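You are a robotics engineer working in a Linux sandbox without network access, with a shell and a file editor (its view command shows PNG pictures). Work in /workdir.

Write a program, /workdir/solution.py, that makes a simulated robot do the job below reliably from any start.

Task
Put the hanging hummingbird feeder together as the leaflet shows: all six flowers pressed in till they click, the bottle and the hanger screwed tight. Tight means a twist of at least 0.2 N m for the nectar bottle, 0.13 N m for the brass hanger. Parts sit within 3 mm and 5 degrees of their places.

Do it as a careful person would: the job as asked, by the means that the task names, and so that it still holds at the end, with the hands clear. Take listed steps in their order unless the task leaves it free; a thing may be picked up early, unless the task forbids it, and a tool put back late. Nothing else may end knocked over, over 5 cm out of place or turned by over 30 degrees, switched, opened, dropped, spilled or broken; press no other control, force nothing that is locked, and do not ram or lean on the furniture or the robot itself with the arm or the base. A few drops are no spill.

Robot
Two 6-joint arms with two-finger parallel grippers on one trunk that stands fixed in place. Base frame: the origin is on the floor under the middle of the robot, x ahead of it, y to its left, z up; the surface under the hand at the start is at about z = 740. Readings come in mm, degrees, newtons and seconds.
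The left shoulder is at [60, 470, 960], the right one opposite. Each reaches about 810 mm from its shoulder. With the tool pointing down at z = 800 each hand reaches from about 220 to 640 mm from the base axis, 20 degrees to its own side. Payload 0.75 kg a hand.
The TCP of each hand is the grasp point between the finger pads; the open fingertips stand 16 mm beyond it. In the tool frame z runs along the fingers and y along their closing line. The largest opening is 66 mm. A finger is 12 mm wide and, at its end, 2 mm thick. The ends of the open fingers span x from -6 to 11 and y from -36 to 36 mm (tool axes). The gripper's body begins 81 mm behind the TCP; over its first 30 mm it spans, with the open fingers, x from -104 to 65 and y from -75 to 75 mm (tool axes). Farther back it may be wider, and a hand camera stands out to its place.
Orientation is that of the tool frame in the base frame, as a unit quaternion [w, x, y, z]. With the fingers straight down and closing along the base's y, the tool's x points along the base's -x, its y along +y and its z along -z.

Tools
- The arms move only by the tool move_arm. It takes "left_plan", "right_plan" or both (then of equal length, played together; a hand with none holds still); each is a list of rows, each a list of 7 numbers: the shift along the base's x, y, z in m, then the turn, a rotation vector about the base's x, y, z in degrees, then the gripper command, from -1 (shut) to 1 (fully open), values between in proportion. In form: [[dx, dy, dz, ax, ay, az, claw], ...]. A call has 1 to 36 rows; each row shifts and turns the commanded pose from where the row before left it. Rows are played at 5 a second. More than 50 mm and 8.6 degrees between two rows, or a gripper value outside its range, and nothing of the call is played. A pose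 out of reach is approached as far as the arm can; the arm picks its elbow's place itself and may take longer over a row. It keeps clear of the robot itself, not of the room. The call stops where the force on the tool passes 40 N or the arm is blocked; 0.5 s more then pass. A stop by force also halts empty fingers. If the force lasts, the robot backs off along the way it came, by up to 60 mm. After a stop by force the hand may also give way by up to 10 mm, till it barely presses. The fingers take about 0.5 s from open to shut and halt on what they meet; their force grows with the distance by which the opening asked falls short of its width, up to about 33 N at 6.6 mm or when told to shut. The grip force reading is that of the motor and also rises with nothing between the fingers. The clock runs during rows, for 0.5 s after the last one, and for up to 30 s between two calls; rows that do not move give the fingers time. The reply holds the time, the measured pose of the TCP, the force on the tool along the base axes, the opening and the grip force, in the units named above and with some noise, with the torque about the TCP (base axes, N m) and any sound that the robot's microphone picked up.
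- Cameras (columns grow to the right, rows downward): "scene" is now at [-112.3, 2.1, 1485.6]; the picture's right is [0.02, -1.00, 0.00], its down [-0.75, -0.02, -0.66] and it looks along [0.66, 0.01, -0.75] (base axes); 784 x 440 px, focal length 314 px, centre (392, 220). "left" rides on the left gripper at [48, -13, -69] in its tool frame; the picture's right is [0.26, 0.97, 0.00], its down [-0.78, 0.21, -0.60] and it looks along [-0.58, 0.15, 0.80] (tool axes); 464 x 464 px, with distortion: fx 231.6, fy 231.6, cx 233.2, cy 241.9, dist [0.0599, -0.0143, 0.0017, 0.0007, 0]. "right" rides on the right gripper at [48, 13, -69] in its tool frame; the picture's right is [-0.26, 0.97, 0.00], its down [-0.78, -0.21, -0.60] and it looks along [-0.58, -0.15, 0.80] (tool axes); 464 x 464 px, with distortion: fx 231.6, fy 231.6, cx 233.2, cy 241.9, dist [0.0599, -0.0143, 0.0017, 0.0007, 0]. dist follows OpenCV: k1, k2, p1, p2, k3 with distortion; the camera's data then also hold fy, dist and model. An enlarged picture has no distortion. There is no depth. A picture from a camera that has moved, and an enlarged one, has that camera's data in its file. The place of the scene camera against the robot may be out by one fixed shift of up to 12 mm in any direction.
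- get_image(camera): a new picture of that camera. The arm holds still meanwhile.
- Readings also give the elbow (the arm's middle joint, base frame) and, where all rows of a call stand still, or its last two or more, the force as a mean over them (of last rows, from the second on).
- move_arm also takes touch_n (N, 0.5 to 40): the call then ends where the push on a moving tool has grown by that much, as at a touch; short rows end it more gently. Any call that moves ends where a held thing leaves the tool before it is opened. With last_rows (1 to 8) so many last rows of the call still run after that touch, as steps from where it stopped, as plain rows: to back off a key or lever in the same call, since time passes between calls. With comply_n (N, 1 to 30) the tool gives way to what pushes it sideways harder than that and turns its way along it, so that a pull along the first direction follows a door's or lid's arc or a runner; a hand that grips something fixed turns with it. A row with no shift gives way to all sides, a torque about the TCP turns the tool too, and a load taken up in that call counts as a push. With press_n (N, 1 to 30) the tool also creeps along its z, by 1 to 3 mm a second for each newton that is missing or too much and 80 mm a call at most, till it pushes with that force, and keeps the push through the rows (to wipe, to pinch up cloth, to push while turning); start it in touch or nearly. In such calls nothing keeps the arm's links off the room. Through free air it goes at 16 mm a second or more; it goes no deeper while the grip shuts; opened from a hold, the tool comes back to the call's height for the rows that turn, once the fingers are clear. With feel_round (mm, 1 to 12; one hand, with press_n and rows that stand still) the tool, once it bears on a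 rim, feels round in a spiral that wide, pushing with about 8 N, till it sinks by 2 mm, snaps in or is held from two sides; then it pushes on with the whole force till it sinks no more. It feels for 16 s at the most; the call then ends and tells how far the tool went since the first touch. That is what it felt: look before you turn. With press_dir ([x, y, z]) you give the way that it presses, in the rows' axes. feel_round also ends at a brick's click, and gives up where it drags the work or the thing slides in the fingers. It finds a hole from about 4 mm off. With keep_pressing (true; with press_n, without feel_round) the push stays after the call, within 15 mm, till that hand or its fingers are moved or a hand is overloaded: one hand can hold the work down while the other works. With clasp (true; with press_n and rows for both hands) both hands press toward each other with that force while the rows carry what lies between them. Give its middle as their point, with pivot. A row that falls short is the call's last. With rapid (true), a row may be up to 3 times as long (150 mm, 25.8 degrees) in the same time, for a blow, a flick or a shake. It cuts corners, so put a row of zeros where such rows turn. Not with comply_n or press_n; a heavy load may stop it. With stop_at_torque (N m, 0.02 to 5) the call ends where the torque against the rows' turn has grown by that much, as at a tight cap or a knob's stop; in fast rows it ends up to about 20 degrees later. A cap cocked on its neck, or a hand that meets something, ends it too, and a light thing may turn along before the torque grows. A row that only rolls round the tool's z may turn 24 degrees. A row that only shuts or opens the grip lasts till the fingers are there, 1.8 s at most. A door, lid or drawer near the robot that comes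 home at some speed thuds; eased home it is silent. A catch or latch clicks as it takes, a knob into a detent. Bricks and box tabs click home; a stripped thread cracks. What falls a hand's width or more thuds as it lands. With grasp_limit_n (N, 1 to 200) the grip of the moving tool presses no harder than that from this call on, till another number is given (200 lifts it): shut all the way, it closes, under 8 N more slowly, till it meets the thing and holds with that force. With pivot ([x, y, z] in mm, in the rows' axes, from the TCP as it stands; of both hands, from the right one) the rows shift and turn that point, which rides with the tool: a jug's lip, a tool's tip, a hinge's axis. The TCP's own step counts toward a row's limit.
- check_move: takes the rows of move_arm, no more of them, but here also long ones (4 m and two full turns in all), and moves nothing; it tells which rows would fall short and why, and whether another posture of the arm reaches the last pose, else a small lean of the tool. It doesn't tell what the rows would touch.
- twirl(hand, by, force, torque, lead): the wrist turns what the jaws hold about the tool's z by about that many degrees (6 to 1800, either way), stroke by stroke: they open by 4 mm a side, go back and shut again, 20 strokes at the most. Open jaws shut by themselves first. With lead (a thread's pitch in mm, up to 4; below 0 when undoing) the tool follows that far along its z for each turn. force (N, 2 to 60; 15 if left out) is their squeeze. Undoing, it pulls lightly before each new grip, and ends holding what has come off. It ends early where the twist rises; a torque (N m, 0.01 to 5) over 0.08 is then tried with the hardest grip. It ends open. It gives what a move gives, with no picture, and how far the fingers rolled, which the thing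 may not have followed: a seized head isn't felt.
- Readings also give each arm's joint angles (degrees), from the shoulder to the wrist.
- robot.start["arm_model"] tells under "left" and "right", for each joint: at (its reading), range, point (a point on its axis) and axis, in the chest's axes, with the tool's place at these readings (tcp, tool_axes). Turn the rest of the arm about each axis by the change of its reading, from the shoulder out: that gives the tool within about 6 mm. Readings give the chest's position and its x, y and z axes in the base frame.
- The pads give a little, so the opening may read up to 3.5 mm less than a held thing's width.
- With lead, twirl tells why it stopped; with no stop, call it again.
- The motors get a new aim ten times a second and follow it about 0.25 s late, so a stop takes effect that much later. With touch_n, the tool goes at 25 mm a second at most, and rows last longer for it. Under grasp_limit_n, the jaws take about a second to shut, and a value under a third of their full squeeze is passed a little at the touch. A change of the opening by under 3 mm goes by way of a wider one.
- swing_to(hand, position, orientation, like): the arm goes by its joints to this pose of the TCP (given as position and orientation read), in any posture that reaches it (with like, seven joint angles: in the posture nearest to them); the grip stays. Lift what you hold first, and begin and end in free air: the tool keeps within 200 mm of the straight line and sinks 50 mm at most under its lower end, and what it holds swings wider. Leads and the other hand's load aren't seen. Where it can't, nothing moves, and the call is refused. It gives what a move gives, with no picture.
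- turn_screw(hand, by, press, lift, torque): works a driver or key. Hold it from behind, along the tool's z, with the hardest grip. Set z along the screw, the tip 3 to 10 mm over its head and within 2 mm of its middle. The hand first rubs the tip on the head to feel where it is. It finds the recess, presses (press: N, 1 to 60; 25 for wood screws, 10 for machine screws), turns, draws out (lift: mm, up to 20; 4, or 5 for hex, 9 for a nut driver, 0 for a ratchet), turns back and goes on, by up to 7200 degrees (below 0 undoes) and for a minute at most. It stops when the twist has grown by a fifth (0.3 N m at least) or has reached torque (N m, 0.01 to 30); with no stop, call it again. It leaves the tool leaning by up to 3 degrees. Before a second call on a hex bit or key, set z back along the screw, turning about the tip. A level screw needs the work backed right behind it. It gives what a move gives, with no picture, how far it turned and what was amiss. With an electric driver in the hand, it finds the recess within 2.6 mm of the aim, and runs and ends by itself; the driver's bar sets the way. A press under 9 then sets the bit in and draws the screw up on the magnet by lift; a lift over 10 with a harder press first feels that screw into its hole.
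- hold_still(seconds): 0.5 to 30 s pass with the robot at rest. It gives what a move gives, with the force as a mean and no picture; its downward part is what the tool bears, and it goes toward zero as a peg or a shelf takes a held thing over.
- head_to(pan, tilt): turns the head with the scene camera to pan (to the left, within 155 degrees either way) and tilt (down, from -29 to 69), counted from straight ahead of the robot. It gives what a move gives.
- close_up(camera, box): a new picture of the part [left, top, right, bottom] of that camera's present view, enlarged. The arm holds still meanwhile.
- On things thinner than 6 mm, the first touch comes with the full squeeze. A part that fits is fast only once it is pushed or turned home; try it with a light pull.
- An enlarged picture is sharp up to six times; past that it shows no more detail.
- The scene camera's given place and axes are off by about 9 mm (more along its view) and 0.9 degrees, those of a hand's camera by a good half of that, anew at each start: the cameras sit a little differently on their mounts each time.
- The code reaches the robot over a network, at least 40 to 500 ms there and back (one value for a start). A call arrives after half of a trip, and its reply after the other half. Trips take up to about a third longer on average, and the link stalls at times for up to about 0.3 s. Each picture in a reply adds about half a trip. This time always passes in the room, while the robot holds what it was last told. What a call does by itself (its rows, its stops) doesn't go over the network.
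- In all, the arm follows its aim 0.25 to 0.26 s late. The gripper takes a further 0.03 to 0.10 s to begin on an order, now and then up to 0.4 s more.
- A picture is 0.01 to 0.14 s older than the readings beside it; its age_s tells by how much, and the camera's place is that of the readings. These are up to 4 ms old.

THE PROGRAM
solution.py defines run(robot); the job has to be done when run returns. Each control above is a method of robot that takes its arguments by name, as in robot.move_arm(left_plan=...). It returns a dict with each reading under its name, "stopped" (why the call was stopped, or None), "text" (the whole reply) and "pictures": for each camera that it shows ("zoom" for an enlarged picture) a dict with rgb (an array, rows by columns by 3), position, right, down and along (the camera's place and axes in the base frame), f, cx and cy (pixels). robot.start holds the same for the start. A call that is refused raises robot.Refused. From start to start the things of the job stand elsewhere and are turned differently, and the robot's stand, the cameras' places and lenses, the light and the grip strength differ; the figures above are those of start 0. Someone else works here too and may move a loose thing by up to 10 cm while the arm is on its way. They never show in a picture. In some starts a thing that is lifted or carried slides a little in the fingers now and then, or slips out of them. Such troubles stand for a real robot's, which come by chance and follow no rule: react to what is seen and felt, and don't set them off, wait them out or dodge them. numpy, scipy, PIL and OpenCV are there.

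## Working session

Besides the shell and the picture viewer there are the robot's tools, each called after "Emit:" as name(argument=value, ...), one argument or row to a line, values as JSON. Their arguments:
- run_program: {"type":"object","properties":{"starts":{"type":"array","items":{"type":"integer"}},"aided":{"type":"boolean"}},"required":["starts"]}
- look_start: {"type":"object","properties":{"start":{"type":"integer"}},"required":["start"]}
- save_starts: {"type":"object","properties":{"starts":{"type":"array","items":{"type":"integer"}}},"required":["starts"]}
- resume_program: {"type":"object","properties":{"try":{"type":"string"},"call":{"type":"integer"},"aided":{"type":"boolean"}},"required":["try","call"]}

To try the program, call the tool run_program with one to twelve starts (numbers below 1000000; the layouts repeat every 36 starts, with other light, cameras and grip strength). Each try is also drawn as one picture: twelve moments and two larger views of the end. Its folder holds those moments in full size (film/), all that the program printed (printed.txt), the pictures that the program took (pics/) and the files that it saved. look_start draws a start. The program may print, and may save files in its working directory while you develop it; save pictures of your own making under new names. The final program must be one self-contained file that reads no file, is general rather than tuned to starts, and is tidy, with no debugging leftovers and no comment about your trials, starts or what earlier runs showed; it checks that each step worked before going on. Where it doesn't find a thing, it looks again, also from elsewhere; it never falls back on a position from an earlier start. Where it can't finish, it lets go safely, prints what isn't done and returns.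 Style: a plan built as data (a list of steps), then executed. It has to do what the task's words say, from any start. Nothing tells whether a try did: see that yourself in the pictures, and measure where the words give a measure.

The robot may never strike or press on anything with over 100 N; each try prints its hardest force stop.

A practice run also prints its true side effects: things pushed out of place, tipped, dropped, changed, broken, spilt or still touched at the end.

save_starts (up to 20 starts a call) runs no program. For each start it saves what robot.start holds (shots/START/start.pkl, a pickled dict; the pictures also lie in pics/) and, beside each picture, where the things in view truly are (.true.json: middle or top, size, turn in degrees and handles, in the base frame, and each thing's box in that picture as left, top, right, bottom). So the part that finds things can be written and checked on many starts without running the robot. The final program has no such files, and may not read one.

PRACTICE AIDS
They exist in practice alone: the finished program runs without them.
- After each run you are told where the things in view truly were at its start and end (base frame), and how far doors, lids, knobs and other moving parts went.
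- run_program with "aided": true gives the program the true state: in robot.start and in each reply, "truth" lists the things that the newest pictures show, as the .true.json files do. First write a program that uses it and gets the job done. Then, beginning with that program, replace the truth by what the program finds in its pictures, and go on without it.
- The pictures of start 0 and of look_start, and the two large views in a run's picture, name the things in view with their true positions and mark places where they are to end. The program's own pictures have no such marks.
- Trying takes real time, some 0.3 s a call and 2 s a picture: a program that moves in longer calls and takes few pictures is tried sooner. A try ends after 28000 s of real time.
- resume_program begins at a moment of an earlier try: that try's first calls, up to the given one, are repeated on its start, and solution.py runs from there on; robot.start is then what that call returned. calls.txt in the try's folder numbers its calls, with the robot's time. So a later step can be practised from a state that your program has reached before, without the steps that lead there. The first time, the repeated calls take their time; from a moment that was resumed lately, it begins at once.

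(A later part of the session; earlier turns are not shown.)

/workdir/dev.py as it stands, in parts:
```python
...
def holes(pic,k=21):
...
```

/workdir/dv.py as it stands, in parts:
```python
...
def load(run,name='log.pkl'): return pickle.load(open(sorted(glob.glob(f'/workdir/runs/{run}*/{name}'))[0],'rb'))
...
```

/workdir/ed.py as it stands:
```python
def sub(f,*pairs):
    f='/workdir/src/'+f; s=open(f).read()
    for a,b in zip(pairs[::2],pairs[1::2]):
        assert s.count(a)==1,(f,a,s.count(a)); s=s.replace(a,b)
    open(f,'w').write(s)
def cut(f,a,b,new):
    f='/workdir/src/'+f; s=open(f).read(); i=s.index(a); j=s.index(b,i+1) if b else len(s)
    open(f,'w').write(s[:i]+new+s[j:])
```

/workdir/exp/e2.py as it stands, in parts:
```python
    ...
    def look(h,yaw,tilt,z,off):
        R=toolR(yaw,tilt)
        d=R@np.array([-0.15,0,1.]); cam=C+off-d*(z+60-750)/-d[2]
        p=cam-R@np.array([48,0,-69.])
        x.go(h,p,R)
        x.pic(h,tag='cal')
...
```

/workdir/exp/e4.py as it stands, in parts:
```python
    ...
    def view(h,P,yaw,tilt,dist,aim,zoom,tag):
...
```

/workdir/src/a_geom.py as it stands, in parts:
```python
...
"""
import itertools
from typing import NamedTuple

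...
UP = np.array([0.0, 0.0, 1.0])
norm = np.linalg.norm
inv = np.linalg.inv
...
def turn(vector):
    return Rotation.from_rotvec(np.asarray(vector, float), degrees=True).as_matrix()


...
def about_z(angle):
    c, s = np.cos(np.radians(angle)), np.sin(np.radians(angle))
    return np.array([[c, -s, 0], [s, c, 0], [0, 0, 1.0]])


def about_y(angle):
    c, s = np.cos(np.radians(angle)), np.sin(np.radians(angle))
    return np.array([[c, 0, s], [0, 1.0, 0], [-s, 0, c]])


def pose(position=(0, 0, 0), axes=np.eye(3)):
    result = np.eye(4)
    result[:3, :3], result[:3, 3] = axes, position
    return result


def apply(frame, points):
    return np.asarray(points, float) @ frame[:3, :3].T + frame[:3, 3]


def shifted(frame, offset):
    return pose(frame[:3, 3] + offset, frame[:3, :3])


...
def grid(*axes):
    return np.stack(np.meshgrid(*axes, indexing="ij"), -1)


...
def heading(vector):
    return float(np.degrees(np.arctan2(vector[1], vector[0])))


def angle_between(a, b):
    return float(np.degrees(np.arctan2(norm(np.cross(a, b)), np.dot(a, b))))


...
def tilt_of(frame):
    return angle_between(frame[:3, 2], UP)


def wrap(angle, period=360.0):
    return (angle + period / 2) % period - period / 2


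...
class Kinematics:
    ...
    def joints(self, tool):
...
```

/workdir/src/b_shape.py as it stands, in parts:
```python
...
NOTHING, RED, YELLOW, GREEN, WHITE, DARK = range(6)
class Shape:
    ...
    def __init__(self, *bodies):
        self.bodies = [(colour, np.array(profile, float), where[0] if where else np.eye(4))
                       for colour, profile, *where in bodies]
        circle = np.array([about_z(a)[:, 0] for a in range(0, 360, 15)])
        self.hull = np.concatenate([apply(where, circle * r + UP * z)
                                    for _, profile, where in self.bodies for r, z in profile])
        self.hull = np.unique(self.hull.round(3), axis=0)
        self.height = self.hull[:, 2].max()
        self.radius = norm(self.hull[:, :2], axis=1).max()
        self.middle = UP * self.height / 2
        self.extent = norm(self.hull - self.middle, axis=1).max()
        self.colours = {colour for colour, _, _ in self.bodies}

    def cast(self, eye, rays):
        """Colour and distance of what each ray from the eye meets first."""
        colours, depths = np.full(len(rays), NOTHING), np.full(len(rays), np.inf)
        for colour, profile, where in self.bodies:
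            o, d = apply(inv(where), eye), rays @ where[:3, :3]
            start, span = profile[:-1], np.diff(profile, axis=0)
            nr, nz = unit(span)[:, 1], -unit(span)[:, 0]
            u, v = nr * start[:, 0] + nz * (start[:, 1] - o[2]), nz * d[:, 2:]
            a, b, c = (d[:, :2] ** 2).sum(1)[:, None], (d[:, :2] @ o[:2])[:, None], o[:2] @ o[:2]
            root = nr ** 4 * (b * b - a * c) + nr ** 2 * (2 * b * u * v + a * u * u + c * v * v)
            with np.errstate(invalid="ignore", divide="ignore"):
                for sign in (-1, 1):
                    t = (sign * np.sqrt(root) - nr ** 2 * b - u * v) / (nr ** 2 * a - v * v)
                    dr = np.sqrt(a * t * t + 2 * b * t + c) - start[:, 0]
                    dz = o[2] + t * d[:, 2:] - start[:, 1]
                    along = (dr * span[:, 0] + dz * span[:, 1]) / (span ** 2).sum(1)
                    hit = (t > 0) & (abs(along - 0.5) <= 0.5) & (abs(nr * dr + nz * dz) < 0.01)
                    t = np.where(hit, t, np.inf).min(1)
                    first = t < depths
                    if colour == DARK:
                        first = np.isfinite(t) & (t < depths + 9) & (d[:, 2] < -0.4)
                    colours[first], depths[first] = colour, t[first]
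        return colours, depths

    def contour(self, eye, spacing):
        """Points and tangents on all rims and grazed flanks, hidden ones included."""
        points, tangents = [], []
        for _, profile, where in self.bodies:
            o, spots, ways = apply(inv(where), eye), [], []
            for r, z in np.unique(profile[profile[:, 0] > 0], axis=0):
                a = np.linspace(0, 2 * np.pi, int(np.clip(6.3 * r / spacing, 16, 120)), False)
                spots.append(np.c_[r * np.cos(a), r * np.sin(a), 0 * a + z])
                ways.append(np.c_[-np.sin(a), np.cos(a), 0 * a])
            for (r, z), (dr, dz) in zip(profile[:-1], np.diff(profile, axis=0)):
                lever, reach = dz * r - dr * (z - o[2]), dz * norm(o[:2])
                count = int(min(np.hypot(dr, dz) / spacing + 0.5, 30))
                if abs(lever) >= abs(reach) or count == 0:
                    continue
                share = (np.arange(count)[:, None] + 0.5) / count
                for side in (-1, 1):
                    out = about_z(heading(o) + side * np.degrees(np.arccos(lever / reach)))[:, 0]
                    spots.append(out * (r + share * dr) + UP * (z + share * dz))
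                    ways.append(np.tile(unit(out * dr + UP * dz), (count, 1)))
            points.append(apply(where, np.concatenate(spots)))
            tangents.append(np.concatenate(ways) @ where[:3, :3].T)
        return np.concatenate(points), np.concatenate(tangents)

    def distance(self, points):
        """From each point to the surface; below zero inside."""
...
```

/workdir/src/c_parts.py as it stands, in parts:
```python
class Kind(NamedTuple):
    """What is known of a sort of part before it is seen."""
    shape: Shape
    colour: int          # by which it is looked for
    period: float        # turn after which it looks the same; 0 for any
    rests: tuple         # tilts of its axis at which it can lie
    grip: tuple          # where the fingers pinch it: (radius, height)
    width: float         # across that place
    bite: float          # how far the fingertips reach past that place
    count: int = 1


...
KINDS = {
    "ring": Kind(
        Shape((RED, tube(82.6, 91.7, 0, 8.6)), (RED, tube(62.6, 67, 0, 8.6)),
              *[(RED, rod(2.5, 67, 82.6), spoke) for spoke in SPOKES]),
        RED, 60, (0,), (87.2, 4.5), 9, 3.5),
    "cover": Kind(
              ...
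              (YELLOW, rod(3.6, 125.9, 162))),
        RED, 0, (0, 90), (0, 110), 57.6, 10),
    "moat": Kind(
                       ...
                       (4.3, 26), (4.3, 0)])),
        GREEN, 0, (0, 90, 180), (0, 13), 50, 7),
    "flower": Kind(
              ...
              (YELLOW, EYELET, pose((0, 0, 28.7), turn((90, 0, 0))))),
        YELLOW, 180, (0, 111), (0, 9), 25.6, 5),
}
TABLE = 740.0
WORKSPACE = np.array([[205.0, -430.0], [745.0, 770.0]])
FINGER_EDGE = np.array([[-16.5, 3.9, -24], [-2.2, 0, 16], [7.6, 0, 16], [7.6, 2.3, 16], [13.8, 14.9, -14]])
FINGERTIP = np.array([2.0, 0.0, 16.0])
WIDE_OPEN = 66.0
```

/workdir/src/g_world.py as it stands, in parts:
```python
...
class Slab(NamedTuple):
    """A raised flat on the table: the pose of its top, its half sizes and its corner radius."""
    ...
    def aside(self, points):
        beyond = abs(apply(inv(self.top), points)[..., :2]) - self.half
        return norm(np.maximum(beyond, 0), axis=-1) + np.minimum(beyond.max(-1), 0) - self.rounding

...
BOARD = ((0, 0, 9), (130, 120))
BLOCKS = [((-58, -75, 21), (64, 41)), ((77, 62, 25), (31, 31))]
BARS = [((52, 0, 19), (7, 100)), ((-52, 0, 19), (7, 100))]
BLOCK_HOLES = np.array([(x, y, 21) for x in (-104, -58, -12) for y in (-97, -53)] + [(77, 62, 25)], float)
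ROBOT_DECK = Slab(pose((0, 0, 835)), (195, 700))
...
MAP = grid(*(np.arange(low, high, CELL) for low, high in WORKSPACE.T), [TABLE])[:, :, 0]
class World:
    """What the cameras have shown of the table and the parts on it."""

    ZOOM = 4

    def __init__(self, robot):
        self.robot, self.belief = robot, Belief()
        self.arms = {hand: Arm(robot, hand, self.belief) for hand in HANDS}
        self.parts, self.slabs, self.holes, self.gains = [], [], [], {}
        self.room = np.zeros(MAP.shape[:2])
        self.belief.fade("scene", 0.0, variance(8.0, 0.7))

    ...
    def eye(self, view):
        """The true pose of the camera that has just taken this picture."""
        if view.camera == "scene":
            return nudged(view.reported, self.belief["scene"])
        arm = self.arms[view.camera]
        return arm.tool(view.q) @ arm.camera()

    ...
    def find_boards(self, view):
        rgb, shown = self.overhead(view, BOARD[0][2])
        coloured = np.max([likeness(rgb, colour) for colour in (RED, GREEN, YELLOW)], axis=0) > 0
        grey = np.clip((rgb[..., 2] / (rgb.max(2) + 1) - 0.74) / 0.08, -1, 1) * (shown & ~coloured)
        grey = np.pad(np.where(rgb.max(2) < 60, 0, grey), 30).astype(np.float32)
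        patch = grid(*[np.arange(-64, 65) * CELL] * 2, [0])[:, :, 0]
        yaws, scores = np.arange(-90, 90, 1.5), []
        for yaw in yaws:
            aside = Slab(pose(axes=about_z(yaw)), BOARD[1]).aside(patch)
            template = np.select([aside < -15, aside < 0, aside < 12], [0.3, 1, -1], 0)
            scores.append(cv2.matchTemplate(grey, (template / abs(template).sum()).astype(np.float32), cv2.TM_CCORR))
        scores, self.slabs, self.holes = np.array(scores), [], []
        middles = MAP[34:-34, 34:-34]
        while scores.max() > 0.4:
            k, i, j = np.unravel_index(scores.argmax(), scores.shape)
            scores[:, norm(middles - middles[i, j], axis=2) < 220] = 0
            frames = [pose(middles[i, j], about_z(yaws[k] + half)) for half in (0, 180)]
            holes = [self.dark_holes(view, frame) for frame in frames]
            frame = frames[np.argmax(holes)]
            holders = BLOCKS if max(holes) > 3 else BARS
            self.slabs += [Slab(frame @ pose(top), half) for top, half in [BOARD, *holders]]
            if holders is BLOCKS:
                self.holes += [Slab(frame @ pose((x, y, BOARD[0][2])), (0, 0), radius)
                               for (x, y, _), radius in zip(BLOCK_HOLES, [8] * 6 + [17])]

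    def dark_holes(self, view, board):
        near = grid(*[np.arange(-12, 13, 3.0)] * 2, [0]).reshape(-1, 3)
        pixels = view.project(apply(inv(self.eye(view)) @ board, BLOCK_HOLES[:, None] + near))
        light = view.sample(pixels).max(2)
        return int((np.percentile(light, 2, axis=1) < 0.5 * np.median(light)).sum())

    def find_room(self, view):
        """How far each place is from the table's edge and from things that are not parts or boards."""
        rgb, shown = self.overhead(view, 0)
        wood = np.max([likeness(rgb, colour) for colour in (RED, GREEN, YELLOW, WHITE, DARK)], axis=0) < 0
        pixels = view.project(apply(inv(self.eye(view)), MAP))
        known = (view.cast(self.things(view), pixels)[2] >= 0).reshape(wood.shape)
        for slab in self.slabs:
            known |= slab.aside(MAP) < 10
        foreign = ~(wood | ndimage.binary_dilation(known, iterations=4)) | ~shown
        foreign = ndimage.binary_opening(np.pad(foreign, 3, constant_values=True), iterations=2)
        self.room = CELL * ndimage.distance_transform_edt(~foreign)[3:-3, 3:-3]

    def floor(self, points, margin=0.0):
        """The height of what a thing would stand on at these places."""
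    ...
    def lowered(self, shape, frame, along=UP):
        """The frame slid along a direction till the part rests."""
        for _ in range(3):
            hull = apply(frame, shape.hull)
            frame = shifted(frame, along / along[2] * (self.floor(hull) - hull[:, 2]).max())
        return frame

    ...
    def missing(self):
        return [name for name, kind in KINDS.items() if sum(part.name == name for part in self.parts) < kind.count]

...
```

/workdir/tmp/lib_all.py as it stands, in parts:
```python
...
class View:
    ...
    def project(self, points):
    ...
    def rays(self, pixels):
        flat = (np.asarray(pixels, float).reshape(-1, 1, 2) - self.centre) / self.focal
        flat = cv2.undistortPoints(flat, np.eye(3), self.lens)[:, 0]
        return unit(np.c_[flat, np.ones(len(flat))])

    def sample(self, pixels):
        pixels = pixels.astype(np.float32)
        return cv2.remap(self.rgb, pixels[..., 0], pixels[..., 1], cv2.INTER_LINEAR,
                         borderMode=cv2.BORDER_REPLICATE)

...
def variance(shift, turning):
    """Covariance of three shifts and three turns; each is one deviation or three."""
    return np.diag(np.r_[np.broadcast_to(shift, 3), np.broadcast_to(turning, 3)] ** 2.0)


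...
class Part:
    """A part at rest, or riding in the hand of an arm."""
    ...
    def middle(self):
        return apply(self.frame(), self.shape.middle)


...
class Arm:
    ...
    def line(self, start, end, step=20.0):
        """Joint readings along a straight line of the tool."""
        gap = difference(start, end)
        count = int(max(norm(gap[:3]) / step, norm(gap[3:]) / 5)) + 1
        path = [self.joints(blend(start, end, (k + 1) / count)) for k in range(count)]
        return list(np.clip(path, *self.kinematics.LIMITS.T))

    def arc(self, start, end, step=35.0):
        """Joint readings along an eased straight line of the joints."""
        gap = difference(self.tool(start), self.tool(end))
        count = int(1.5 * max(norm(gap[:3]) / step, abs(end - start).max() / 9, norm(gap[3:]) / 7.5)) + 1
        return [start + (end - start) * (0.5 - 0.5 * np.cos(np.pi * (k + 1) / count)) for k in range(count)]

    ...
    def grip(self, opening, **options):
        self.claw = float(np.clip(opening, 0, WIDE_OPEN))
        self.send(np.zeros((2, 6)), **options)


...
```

View /workdir/tmp/m.png

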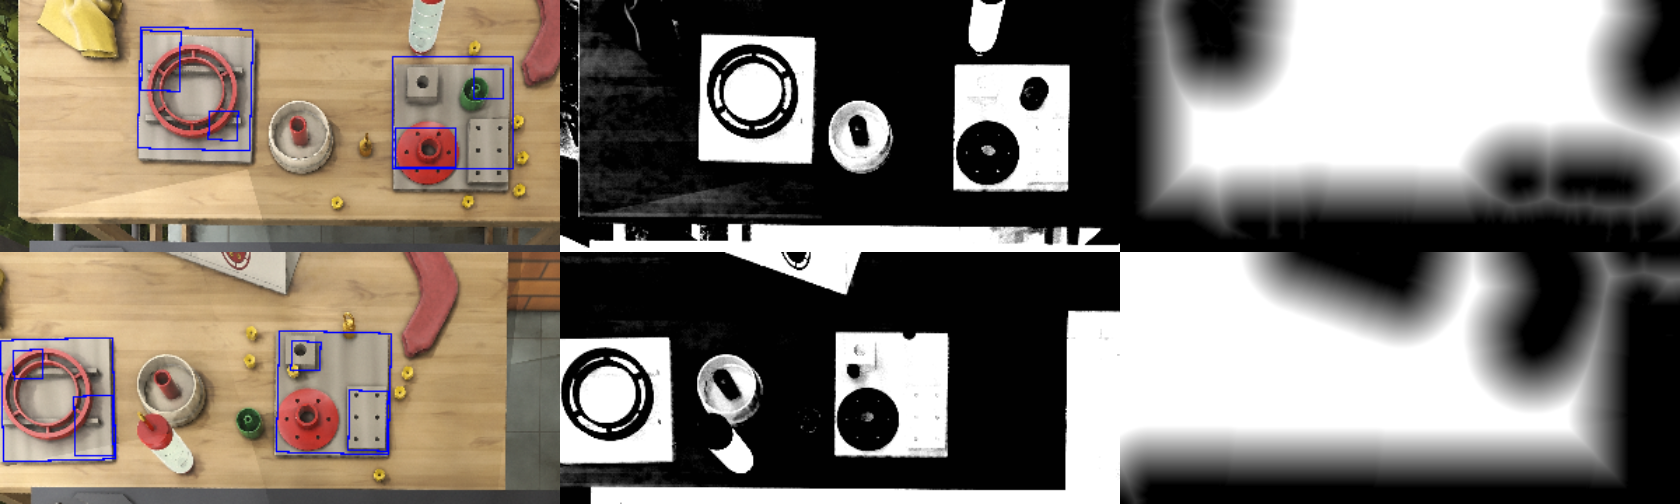

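```bash
cd /workdir && python3 - <<'E'
from ed import *
cut('g_world.py','    def dark_holes(self','    def find_room','''    def dark_holes(self, view, board):
        """How many round dark spots lie where a board with this pose has its small holes."""
        near = grid(*[np.arange(-12, 13, 1.5)] * 2, [0]).reshape(-1, 3)
        rim = np.array([about_z(angle)[:, 0] * 7.5 for angle in range(0, 360, 45)])
        light = [view.sample(view.project(apply(inv(self.eye(view)) @ board, BLOCK_HOLES[:6, None] + near + offset)))
                 .min(2) for offset in [np.zeros(3), *rim]]
        return int(((np.min(light[1:], axis=0) - 1.6 * light[0]).max(1) > 10).sum())

''')
sub('g_world.py','for half in (0, 180)]','for quarter in range(0, 360, 90)]','yaws[k] + half','yaws[k] + quarter','max(holes) > 3','max(holes) > 2',
'            frame = frames[np.argmax(holes)]\n','            frame = frames[np.argmax(holes) if max(holes) > 2 else 0]\n','[745.0, 770.0]' if 0 else 'ZOOM = 4','ZOOM = 4')
sub('c_parts.py','[745.0, 770.0]','[745.0, 790.0]')
sub('b_shape.py','''        for colour, profile, where in self.bodies:
            o, d = apply(inv(where), eye), rays @ where[:3, :3]
''','''        for (colour, profile, where), (middle, size) in zip(self.bodies, self.balls):
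            near = np.flatnonzero((middle - eye) @ (middle - eye) - (rays @ (middle - eye)) ** 2 < size ** 2)
            if len(near) == 0:
                continue
            o, d = (eye - where[:3, 3]) @ where[:3, :3], rays[near] @ where[:3, :3]
''','''                    first = t < depths
                    if colour == DARK:
                        first = np.isfinite(t) & (t < depths + 9) & (d[:, 2] < -0.4)
                    colours[first], depths[first] = colour, t[first]
''','''                    first = t < depths[near]
                    if colour == DARK:
                        first = (t < depths[near] + 9) & (d[:, 2] < -0.4)
                    colours[near[first]], depths[near[first]] = colour, t[first]
''','''        self.height = self.hull''','''        self.balls = [(apply(where, UP * profile[:, 1].mean()),
                       norm(profile - (0, profile[:, 1].mean()), axis=1).max() + 0.1)
                      for _, profile, where in self.bodies]
        self.height = self.hull''','''            for r, z in np.unique(profile[profile[:, 0] > 0], axis=0):''','''            for r, z in dict.fromkeys((r, z) for r, z in profile.round(6).tolist() if r > 0):''',
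'''            for (r, z), (dr, dz) in zip(profile[:-1], np.diff(profile, axis=0)):
                lever, reach = dz * r - dr * (z - o[2]), dz * norm(o[:2])''','''            for (r, z), (dr, dz) in zip(profile.tolist(), np.diff(profile, axis=0).tolist()):
                lever, reach = dz * r - dr * (z - o[2]), dz * np.hypot(o[0], o[1])''')
E
cat > src/h_plan.py <<'E'


# ------------------------------------------------------------------ planning

class Trouble(Exception):
    """A step did not go as it should; it may be tried again after a new look."""


def gripper_points(opening):
    """Points on the skin of the hand in the tool frame, and the berth that each should be given."""
    fingers = [(x, side * (opening / 2 + y), 16 - back)
               for back in (0, 4, 8, 12, 17, 23, 30, 38, 47, 57, 68, 80) for side in (-1, 1)
               for x in np.linspace(max(-2.2 - 0.36 * back, -28), min(7.6 + 0.21 * back, 28), 4)
               for y in np.linspace(0, min(2.3 + 0.42 * back, 36), 3)]
    camera = grid((36, 48, 60), np.linspace(-25, 25, 5), (-62, -75)).reshape(-1, 3)
    body = grid(np.linspace(-104, 65, 12), np.linspace(-75, 75, 11), (-81,)).reshape(-1, 3)
    rim = body[(abs(body[:, 1]) > 74) | (abs(body[:, 0] + 19.5) > 84)]
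    points = np.r_[fingers, camera, body, rim - 30 * UP, rim - 70 * UP, rim * (0.5, 0.6, 1) - 140 * UP]
    return points, np.clip((-points[:, 2] - 20) / 10, 0, 5)


def grasp_frame(kind, spin, slant, side):
    """The tool in a part's frame, the fingers slanted against its axis."""
    radius, height = kind.grip
    height -= kind.sag * abs(np.sin(np.radians(slant)))
    bite = kind.bite + 3 * abs(np.sin(np.radians(slant)))
    return pose(axes=about_z(spin)) @ pose((0, side * radius, height), about_y(180 - slant)) @ pose(UP * bite - FINGERTIP)


class Grasp(NamedTuple):
    cost: float
    arm: Arm
    frame: np.ndarray
    spin: float
    slant: float
    side: int
    opening: float


class Goal(NamedTuple):
    """Where a part is to go: its pose there, the turns about its axis allowed, and the slant allowed."""
    frame: np.ndarray
    turns: tuple = tuple(range(0, 360, 15))
    slant: float = 180.0
    onto: tuple = ()


class Planner:
    """Chooses grasps, places and paths that are in reach and clear of everything known."""

    TILTS = (0, 12, -12, 24, -24, 34, -34, 42, -42, 49, 60, 70, 80, 90)

    def __init__(self, world):
        self.world, self.site, self.fitter, self.hands = world, None, None, {}

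    def obstacles(self, ignore=()):
        return [(part.shape, inv(part.frame())) for part in self.world.parts if part not in ignore and not part.arm]

    def gaps(self, points, berth, obstacles, slabs=True):
        """The least distance of these points from each thing nearby."""
        low = points[:, 2] < TABLE + 125
        gaps = [(points[:, 2] - berth).min() - TABLE] if slabs else []
        if slabs and low.any():
            gaps += [(slab.distance(points[low]) - berth[low]).min() for slab in [ROBOT_DECK, *self.world.slabs]]
        for shape, into in obstacles:
            local = apply(into, points)
            near = ((local - shape.middle) ** 2).sum(1) < (shape.extent + 30) ** 2
            if near.any():
                gaps.append((shape.distance(local[near]) - berth[near]).min())
        return np.array(gaps + [100.0])

    def hand_gaps(self, tool, opening, obstacles):
        points, berth = self.hands.setdefault(round(opening), None) or self.hands.update(
            {round(opening): gripper_points(round(opening))}) or self.hands[round(opening)]
        return self.gaps(apply(tool, points), berth, obstacles)

    def strain(self, arm, tool):
        """The cost of a posture; infinite out of reach."""
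        slack = min(arm.slack(tool), arm.slack(shifted(tool, 45 * UP)) + 2)
        if slack < 2:
            return np.inf
        slant = angle_between(tool[:3, 2], -UP)
        return max(0.0, 16 - slack) + 0.3 * slant + 0.02 * abs(arm.kinematics.joints(tool)[5])

    def crowding(self, tool, opening, obstacles):
        """The cost of the things close to a pose of the hand; infinite if it would touch."""
        gaps = self.hand_gaps(tool, opening, obstacles)
        return np.inf if gaps.min() < 0.8 else 0.5 * (np.clip(7 - gaps, 0, 7) ** 2).sum()

    def grasps(self, part, arms):
        """The best few ways to take a part where it lies, for each arm and slant."""
        kind, frame, obstacles = part.kind, part.frame(), self.obstacles()
        up, tilt = frame[2, :3], tilt_of(frame)
        if 15 < tilt < 165:
            spins = [(heading(-up), tilt), (heading(up), -tilt)]
        else:
            spins = [(spin, 0 if tilt < 90 else 180) for spin in range(0, 360, 15)]
        grasps = []
        for arm, (lean, side) in itertools.product(arms, itertools.product(self.TILTS, (1, -1)[:1 + bool(kind.grip[0])])):
            options = []
            for spin, slope in spins:
                slant = wrap(slope + lean)
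                grasp = grasp_frame(kind, spin, slant, side)
                options.append((self.strain(arm, frame @ grasp), spin, slant, grasp))
            best = {}
            for strain, spin, slant, grasp in sorted(options, key=lambda option: option[0]):
                for gap in (6.0, 3.5):
                    opening = min(WIDE_OPEN, kind.width + 2 * gap)
                    key = round(slant)
                    if strain + 6 - gap < (best[key].cost if key in best else np.inf):
                        cost = strain + 3 * (6 - gap) + self.crowding(frame @ grasp, opening, obstacles)
                        if cost < (best[key].cost if key in best else np.inf):
                            best[key] = Grasp(cost, arm, grasp, spin, slant, side, opening)
            grasps += best.values()
        return sorted(grasps, key=lambda grasp: grasp.cost)

    def placing(self, part, arm, grasp, frames, limit=np.inf):
        """The cheapest of these poses of a held part, as (cost, pose); grasp is the tool in its frame."""
        obstacles, best = self.obstacles([part]), (limit, None)
        options = [(self.strain(arm, frame @ grasp), frame) for frame in frames]
        for strain, frame in sorted(options, key=lambda option: option[0]):
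            if strain < best[0]:
                cost = strain + self.crowding(frame @ grasp, min(WIDE_OPEN, part.kind.width + 8), obstacles)
                best = (cost, frame) if cost < best[0] else best
        return best if best[1] is not None else (np.inf, None)

    def goal_frames(self, goal):
        return [goal.frame @ pose(axes=about_z(angle)) for angle in goal.turns]

    def direct(self, part, grasps, goal):
        """The best grasp that serves both to pick the part and to bring it to its goal."""
        best = (np.inf, None)
        for grasp in grasps:
            if abs(grasp.slant) <= goal.slant and grasp.cost < best[0]:
                cost = grasp.cost + self.placing(part, grasp.arm, grasp.frame, self.goal_frames(goal))[0]
                best = (cost, grasp) if cost < best[0] else best
        return best

    def free_spots(self, part, radius, ignore=()):
        """Level places with that much room, each with the room that is left over."""
        world, spots, room = self.world, MAP[::4, ::4].copy(), self.world.room[::4, ::4] - radius
        spots[..., 2] = world.floor(spots, 0)
        base = part.shape.radius + 8 if radius < 80 else radius
        level = (world.floor(spots, base) == world.floor(spots, -base)) & (spots[..., 2] < TABLE + 10)
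        for slab in world.slabs:
            raised = slab.top[2, 3] > spots[..., 2] + 1
            room = np.minimum(room, np.where(raised, slab.aside(spots) - radius + 6, np.inf))
        for other in world.parts:
            if other is not part and other not in ignore:
                reach = other.shape.radius if tilt_of(other.frame()) < 15 else other.shape.extent
                room = np.minimum(room, norm(spots[..., :2] - other.middle()[:2], axis=2) - reach - radius)
        return spots[level & (room > 0)], room[level & (room > 0)]

    def relay(self, part, grasps):
        """A grasp and a pose on the table from where the fitting hand can take the part upright."""
        spots, room = self.free_spots(part, part.shape.radius + 14)
        reach = norm(spots[:, :2] - self.fitter.kinematics.shoulder[:2], axis=1)
        costs = (np.clip(reach - 490, 0, None) * 0.3 + np.clip(reach - 560, 0, None) + np.clip(270 - reach, 0, None)
                 + 0.4 * np.clip(45 - room, 0, None) + 0.02 * norm(spots - part.middle(), axis=1))
        if self.site is not None:
            costs += 5 * np.clip(125 + part.shape.radius - norm(spots[:, :2] - self.site[:2], axis=1), 0, None)
        best, tilt = (np.inf, None, None), tilt_of(part.frame())
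        leans = [(0, 0)] + [(lean, 2 * lean) for lean in (12, 24) if lean <= part.kind.rights] + [(90, 150)] * (tilt > 150)
        for grasp in grasps[:14]:
            span = norm(spots[:, :2] - grasp.arm.kinematics.shoulder[:2], axis=1)
            for lean, extra in leans:
                lean *= np.sign(grasp.slant)
                slope = abs(grasp.slant - lean)
                if slope > (50 if part.shape.height < 100 else 90):
                    continue
                within = np.flatnonzero(span < 585 + 200 * np.sin(np.radians(slope)))
                for index in within[np.argsort(costs[within])][:48:4]:
                    cost = grasp.cost + extra + costs[index]
                    if cost + 0.3 * slope < best[0]:
                        frames = [self.world.lowered(part.shape, pose(
                            spots[index], about_z(yaw) @ about_y(lean) @ about_z(-grasp.spin))) for yaw in range(0, 360, 20)]
                        more, frame = self.placing(part, grasp.arm, grasp.frame, frames, best[0] - cost)
                        best = (cost + more, grasp, frame) if cost + more < best[0] else best
        return best

    def choose_site(self, basin):
        """The place for the feeder, with room for the ring, and the hand that will fit the parts."""
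        small = [part for part in self.world.parts if part.shape.radius < 30]
        spots, room = self.free_spots(basin, 100, small)
        spots, room = np.r_[[basin.frame()[:3, 3]], spots], np.r_[20, room]
        costs = 0.3 * np.clip(30 - room, 0, None) + 0.03 * norm(spots - spots[0], axis=1) + 25 * (np.arange(len(spots)) > 0)
        for part in small:
            costs += 60 * (norm(spots[:, :2] - part.middle()[:2], axis=1) < 98 + part.shape.radius)
        options = []
        for arm in self.world.arms.values():
            reach = norm(spots[:, :2] - arm.kinematics.shoulder[:2], axis=1)
            total = costs + np.clip(reach - 490, 0, None) * 0.6 + np.clip(reach - 535, 0, None) * 5
            total += np.clip(260 - reach, 0, None)
            options.append((total.min(), arm, spots[total.argmin()]))
        _, self.fitter, self.site = min(options, key=lambda option: option[0])

    def route(self, arm, goal, lift, berth=18.0):
        """Joint readings for a way up, across and down to a pose, no higher than need be."""
        start, obstacles = arm.tool(), self.obstacles()
        cargo = [apply(part.local(), part.shape.hull) for part in self.world.parts if part.arm is arm]
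        rises = sorted(itertools.product(range(0, 281, 35), repeat=2), key=sum)
        best = (-np.inf, None)
        for first, last in rises:
            ends = [shifted(start, UP * (lift[0] + first)), shifted(goal, UP * (lift[1] + last))]
            if max(end[2, 3] for end in ends) > 1130 and best[1] is not None:
                continue
            up, down = arm.line(start, ends[0], 25), arm.line(ends[1], goal, 25)
            over = np.clip(arm.joints(ends[1]), *arm.kinematics.LIMITS.T)
            across, least = arm.arc(up[-1], over), np.inf
            for q in across[:-1]:
                tool = arm.tool(q)
                gaps = [self.hand_gaps(tool, arm.opening, obstacles)]
                gaps += [self.gaps(apply(tool, hull), np.zeros(len(hull)), obstacles) for hull in cargo]
                least = min(least, np.concatenate(gaps).min())
                if least <= best[0]:
                    break
            if least > best[0]:
                best = (least, up + across + (down if lift[1] + last else []))
            if least > berth:
                break
        return best[1]
E
python3 - <<'E'
from ed import *
sub('h_plan.py','''        points, berth = self.hands.setdefault(round(opening), None) or self.hands.update(
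            {round(opening): gripper_points(round(opening))}) or self.hands[round(opening)]
''','''        points, berth = gripper_points(round(opening))
''','def gripper_points(','@functools.cache\ndef gripper_points(','self.fitter, self.hands = world, None, None, {}','self.fitter = world, None, None')
sub('a_geom.py','import itertools\n','import functools\nimport itertools\n')
sub('c_parts.py','''    count: int = 1
''','''    sag: float = 0.0     # how much lower it is pinched from the side
    rights: float = 0.0  # the lean from which it falls back on its foot
    count: int = 1
''','(0, 110), 57.6, 10)','(0, 110), 57.6, 10, sag=22)','(0, 13), 50, 7)','(0, 13), 50, 7, rights=24)','(0, 9), 25.6, 5)','(0, 9), 25.6, 5, rights=24)')
E
cat > t6.py <<'E'
from t4 import *
import json
def truth_world(s):
    r=pickle.load(open(f'shots/{s}/start.pkl','rb')); T={}
    for c in('scene','left','right'):
        for t in json.load(open(f'shots/{s}/pics/000_{c}.true.json'))['things']: T[t['name'],tuple(t['centre'])]=t
    class R: start=r
    W=World(R); W.room[:]=np.minimum(MAP[...,0]-225,720-MAP[...,0])
    for t in T.values():
        n=[k for k in KINDS if k in t['name'].split()]
        if n:
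            ax=about_z(t['yaw'])@turn((t['tilt'],0,0)); W.parts.append(Part(n[0],W.belief,pose(t['centre']-ax@KINDS[n[0]].shape.middle,ax),variance(1,1)))
            if t['tilt']>15: W.parts[-1].anchored=W.lowered(KINDS[n[0]].shape,W.parts[-1].anchored)
        if 'right feeder' in t['name']: f=pose((*t['centre'][:2],740),about_z(t['yaw']+90)); W.slabs+=[Slab(f@pose(a),h) for a,h in [BOARD,*BLOCKS]]
    ring=[p for p in W.parts if p.name=='ring'][0]; f=pose((*ring.middle()[:2],740),ring.frame()[:3,:3]@about_z(90)); W.slabs+=[Slab(f@pose(a),h) for a,h in [BOARD,*BARS]]
    for p in W.parts:
        if tilt_of(p.frame())>15: p.anchored=W.lowered(p.shape,p.anchored)
    return W
if __name__=='__main__':
  for s in map(int,sys.argv[1:]):
    W=truth_world(s); P=Planner(W); t0=time.time(); basin=[p for p in W.parts if p.name=='basin'][0]; P.choose_site(basin); o=[]
    print(s,basin.middle()[:2].round(),'->',P.site.round(),P.fitter.hand,W.missing(),end=' ')
    for p in W.parts:
        z,sl=dict(basin=(0,50),ring=(8.5,25),cover=(28.5,25),flower=(22,25),bottle=(35,1),moat=(161,35),hanger=(187,1))[p.name]
        G=P.grasps(p,W.arms.values()); c,g=P.direct(p,G,Goal(pose(P.site+UP*z),slant=sl))
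        if g: o.append(f'{p.name[:3]}:{g.arm.hand[0]}{g.slant:.0f}({c:.0f})')
        else:
            c,g,f=P.relay(p,G); o.append(f'{p.name[:3]}:'+(f'{g.arm.hand[0].upper()}{g.slant:.0f}({c:.0f})>{norm(f[:2,3]-P.fitter.kinematics.shoulder[:2]):.0f}/{tilt_of(f):.0f}' if g else f'NONE{len(G)}'))
    print(*o,f'{time.time()-t0:.0f}s')
E
(python3 t6.py 0 1 2 3 4 5 6 7 8 9 > tmp/a.txt 2>&1 &  python3 t6.py 10 11 12 13 14 15 16 17 18 19 > tmp/b.txt 2>&1; wait); cat tmp/a.txt tmp/b.txt
```

```text
0 [573. 163.] -> [385. 650. 740.] left [] bas:l12(13) rin:l0(4) cov:l0(18) moa:R-34(74)>441/0 flo:l0(1) flo:R0(20)>489/0 flo:L42(53)>464/0 flo:R0(19)>489/0 flo:l24(29) flo:R0(21)>489/0 bot:R0(32)>462/0 han:NONE0 16s
1 [554. 301.] -> [554. 301. 740.] left [] bas:l0(1) rin:l0(4) cov:l0(11) moa:R0(32)>505/0 flo:R12(27)>483/0 flo:L0(6)>332/0 flo:L0(4)>427/0 flo:R34(54)>483/0 flo:R0(16)>505/0 flo:R0(18)>505/0 bot:L49(57)>394/0 han:L-24(66)>427/0 13s
2 [492. 288.] -> [492. 288. 740.] left [] bas:l0(1) rin:l0(4) cov:l0(8) moa:l24(35) flo:L0(3)>328/0 flo:L0(2)>316/0 flo:R0(22)>489/0 flo:R0(21)>489/0 flo:NONE0 flo:R0(31)>489/0 bot:l0(7) han:L-24(58)>328/0 15s
3 [429. 295.] -> [429. 295. 740.] left [] bas:l0(1) rin:l0(4) cov:l0(8) moa:l34(45) flo:R0(26)>495/0 flo:L0(7)>488/0 flo:L-24(27)>284/0 flo:L0(7)>488/0 flo:L0(2)>332/0 flo:L0(16)>291/0 bot:L24(37)>500/0 han:NONE1 16s
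4 [432. 295.] -> [432. 295. 740.] left [] bas:l0(1) rin:l0(4) cov:l0(8) moa:l0(3) flo:R34(50)>402/0 flo:R42(108)>392/0 flo:R34(50)>402/0 flo:R34(49)>393/0 flo:L0(4)>340/0 flo:L0(11)>392/0 bot:L24(37)>392/0 han:L24(56)>392/0 27s
5 [418. 384.] -> [418. 384. 740.] left [] bas:l0(1) rin:l0(4) cov:l0(8) moa:l0(1) flo:R0(24)>489/0 flo:L0(14)>491/0 flo:R0(23)>489/0 flo:L0(2)>458/0 flo:L0(6)>491/0 flo:L0(19)>491/0 bot:l0(4) han:L-34(78)>498/0 20s
6 [335. 188.] -> [335. 188. 740.] left [] bas:l0(1) rin:l0(4) cov:l0(11) moa:R34(87)>545/0 flo:NONE0 flo:R0(34)>451/0 flo:R0(34)>451/0 flo:R34(61)>528/0 flo:R12(40)>451/0 flo:R-34(101)>529/0 bot:l0(4) han:NONE0 14s
7 [403. 221.] -> [403. 221. 740.] left [] bas:l0(1) rin:l0(4) cov:l0(14) moa:l24(27) flo:R0(33)>506/0 flo:L0(14)>487/0 flo:L0(4)>397/0 flo:R0(32)>506/0 flo:R-23(48)>420/0 flo:L0(10)>487/0 bot:L34(41)>494/0 han:NONE0 22s
8 [432. 111.] -> [432. 111. 740.] left [] bas:l0(1) rin:l0(4) cov:R0(262)>726/0 moa:r-34(43) flo:R24(36)>427/0 flo:R0(29)>500/0 flo:L0(1)>484/0 flo:R0(30)>500/0 flo:R0(31)>500/0 flo:R0(27)>500/0 bot:R24(47)>431/0 han:L-12(42)>394/0 22s
9 [338. 168.] -> [433. 158. 740.] left [] bas:l0(1) rin:l0(4) cov:R0(504)>908/0 moa:l0(2) flo:l12(14) flo:l24(22) flo:R34(61)>431/0 flo:R0(37)>544/0 flo:R12(39)>534/0 flo:l0(1) bot:R0(42)>534/0 han:l0(31) 17s
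10 [285. 280.] -> [285. 280. 740.] left [] bas:l0(1) rin:l0(5) cov:l0(10) moa:l0(8) flo:R12(35)>507/0 flo:NONE0 flo:L0(3)>485/0 flo:L12(16)>490/0 flo:L0(3)>434/0 flo:L0(4)>425/0 bot:l0(4) han:R0(47)>513/0 17s
11 [321. 236.] -> [321. 236. 740.] left [] bas:l0(1) rin:l0(4) cov:l0(8) moa:l0(11) flo:R0(39)>540/0 flo:R0(52)>540/0 flo:L24(32)>470/0 flo:L12(13)>470/0 flo:L-12(31)>470/0 flo:R0(40)>540/0 bot:R34(56)>501/0 han:L-62(85)>493/24 17s
12 [397. 337.] -> [397. 337. 740.] left [] bas:l0(1) rin:l0(4) cov:l0(8) moa:l12(22) flo:R12(29)>484/0 flo:L24(37)>323/0 flo:L35(35)>323/0 flo:R12(31)>484/0 flo:R12(34)>484/0 flo:L0(6)>323/0 bot:L-56(41)>505/0 han:R0(39)>484/0 16s
13 [404. 212.] -> [404. 212. 740.] left [] bas:l0(1) rin:l0(4) cov:l0(15) moa:l12(24) flo:R0(25)>478/0 flo:R24(38)>433/0 flo:R0(28)>473/0 flo:R24(50)>433/0 flo:R24(30)>433/0 flo:R0(25)>478/0 bot:R12(32)>437/0 han:R0(40)>462/0 17s
14 [621. 143.] -> [445. 158. 740.] left [] bas:l24(24) rin:l0(4) cov:l12(38) moa:R-24(49)>489/0 flo:R0(23)>516/0 flo:R34(42)>489/0 flo:l24(27) flo:R0(32)>516/0 flo:R0(25)>516/0 flo:l12(9) bot:l0(4) han:R-34(104)>489/12 16s
15 [436. 331.] -> [436. 331. 740.] left [] bas:l0(1) rin:l0(4) cov:l0(8) moa:l12(25) flo:R12(31)>484/0 flo:L24(29)>367/0 flo:R0(23)>484/0 flo:L0(2)>340/0 flo:L0(11)>367/0 flo:L-24(20)>367/0 bot:l0(8) han:l0(21) 22s
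16 [540. 202.] -> [457. 182. 740.] left [] bas:l0(3) rin:l0(4) cov:l12(38) moa:R0(32)>473/0 flo:R0(23)>500/0 flo:R0(21)>500/0 flo:R12(34)>473/0 flo:l0(3) flo:l0(1) flo:l0(1) bot:R42(54)>375/0 han:R12(51)>473/0 25s
17 [591. 186.] -> [457. 194. 740.] left [] bas:l12(13) rin:l0(4) cov:R0(142)>633/0 moa:l0(17) flo:R-34(61)>489/0 flo:R0(21)>489/0 flo:R0(19)>489/0 flo:R24(43)>489/0 flo:R12(25)>489/0 flo:NONE0 bot:l0(4) han:R0(31)>489/0 17s
18 [509. 345.] -> [509. 345. 740.] left [] bas:l0(1) rin:l0(4) cov:l0(8) moa:l24(36) flo:L0(10)>308/0 flo:L0(2)>340/0 flo:R0(31)>451/0 flo:L42(86)>444/0 flo:L-12(9)>378/0 flo:L0(16)>308/0 bot:l0(4) han:R-12(59)>451/0 30s
19 [338. 319.] -> [338. 319. 740.] left [] bas:l0(1) rin:l0(4) cov:l0(8) moa:R42(88)>501/0 flo:L0(6)>423/0 flo:R0(29)>484/0 flo:R0(23)>484/0 flo:L0(12)>456/0 flo:L0(13)>445/0 flo:L24(25)>464/0 bot:l0(4) han:R-24(80)>484/0 21s
```

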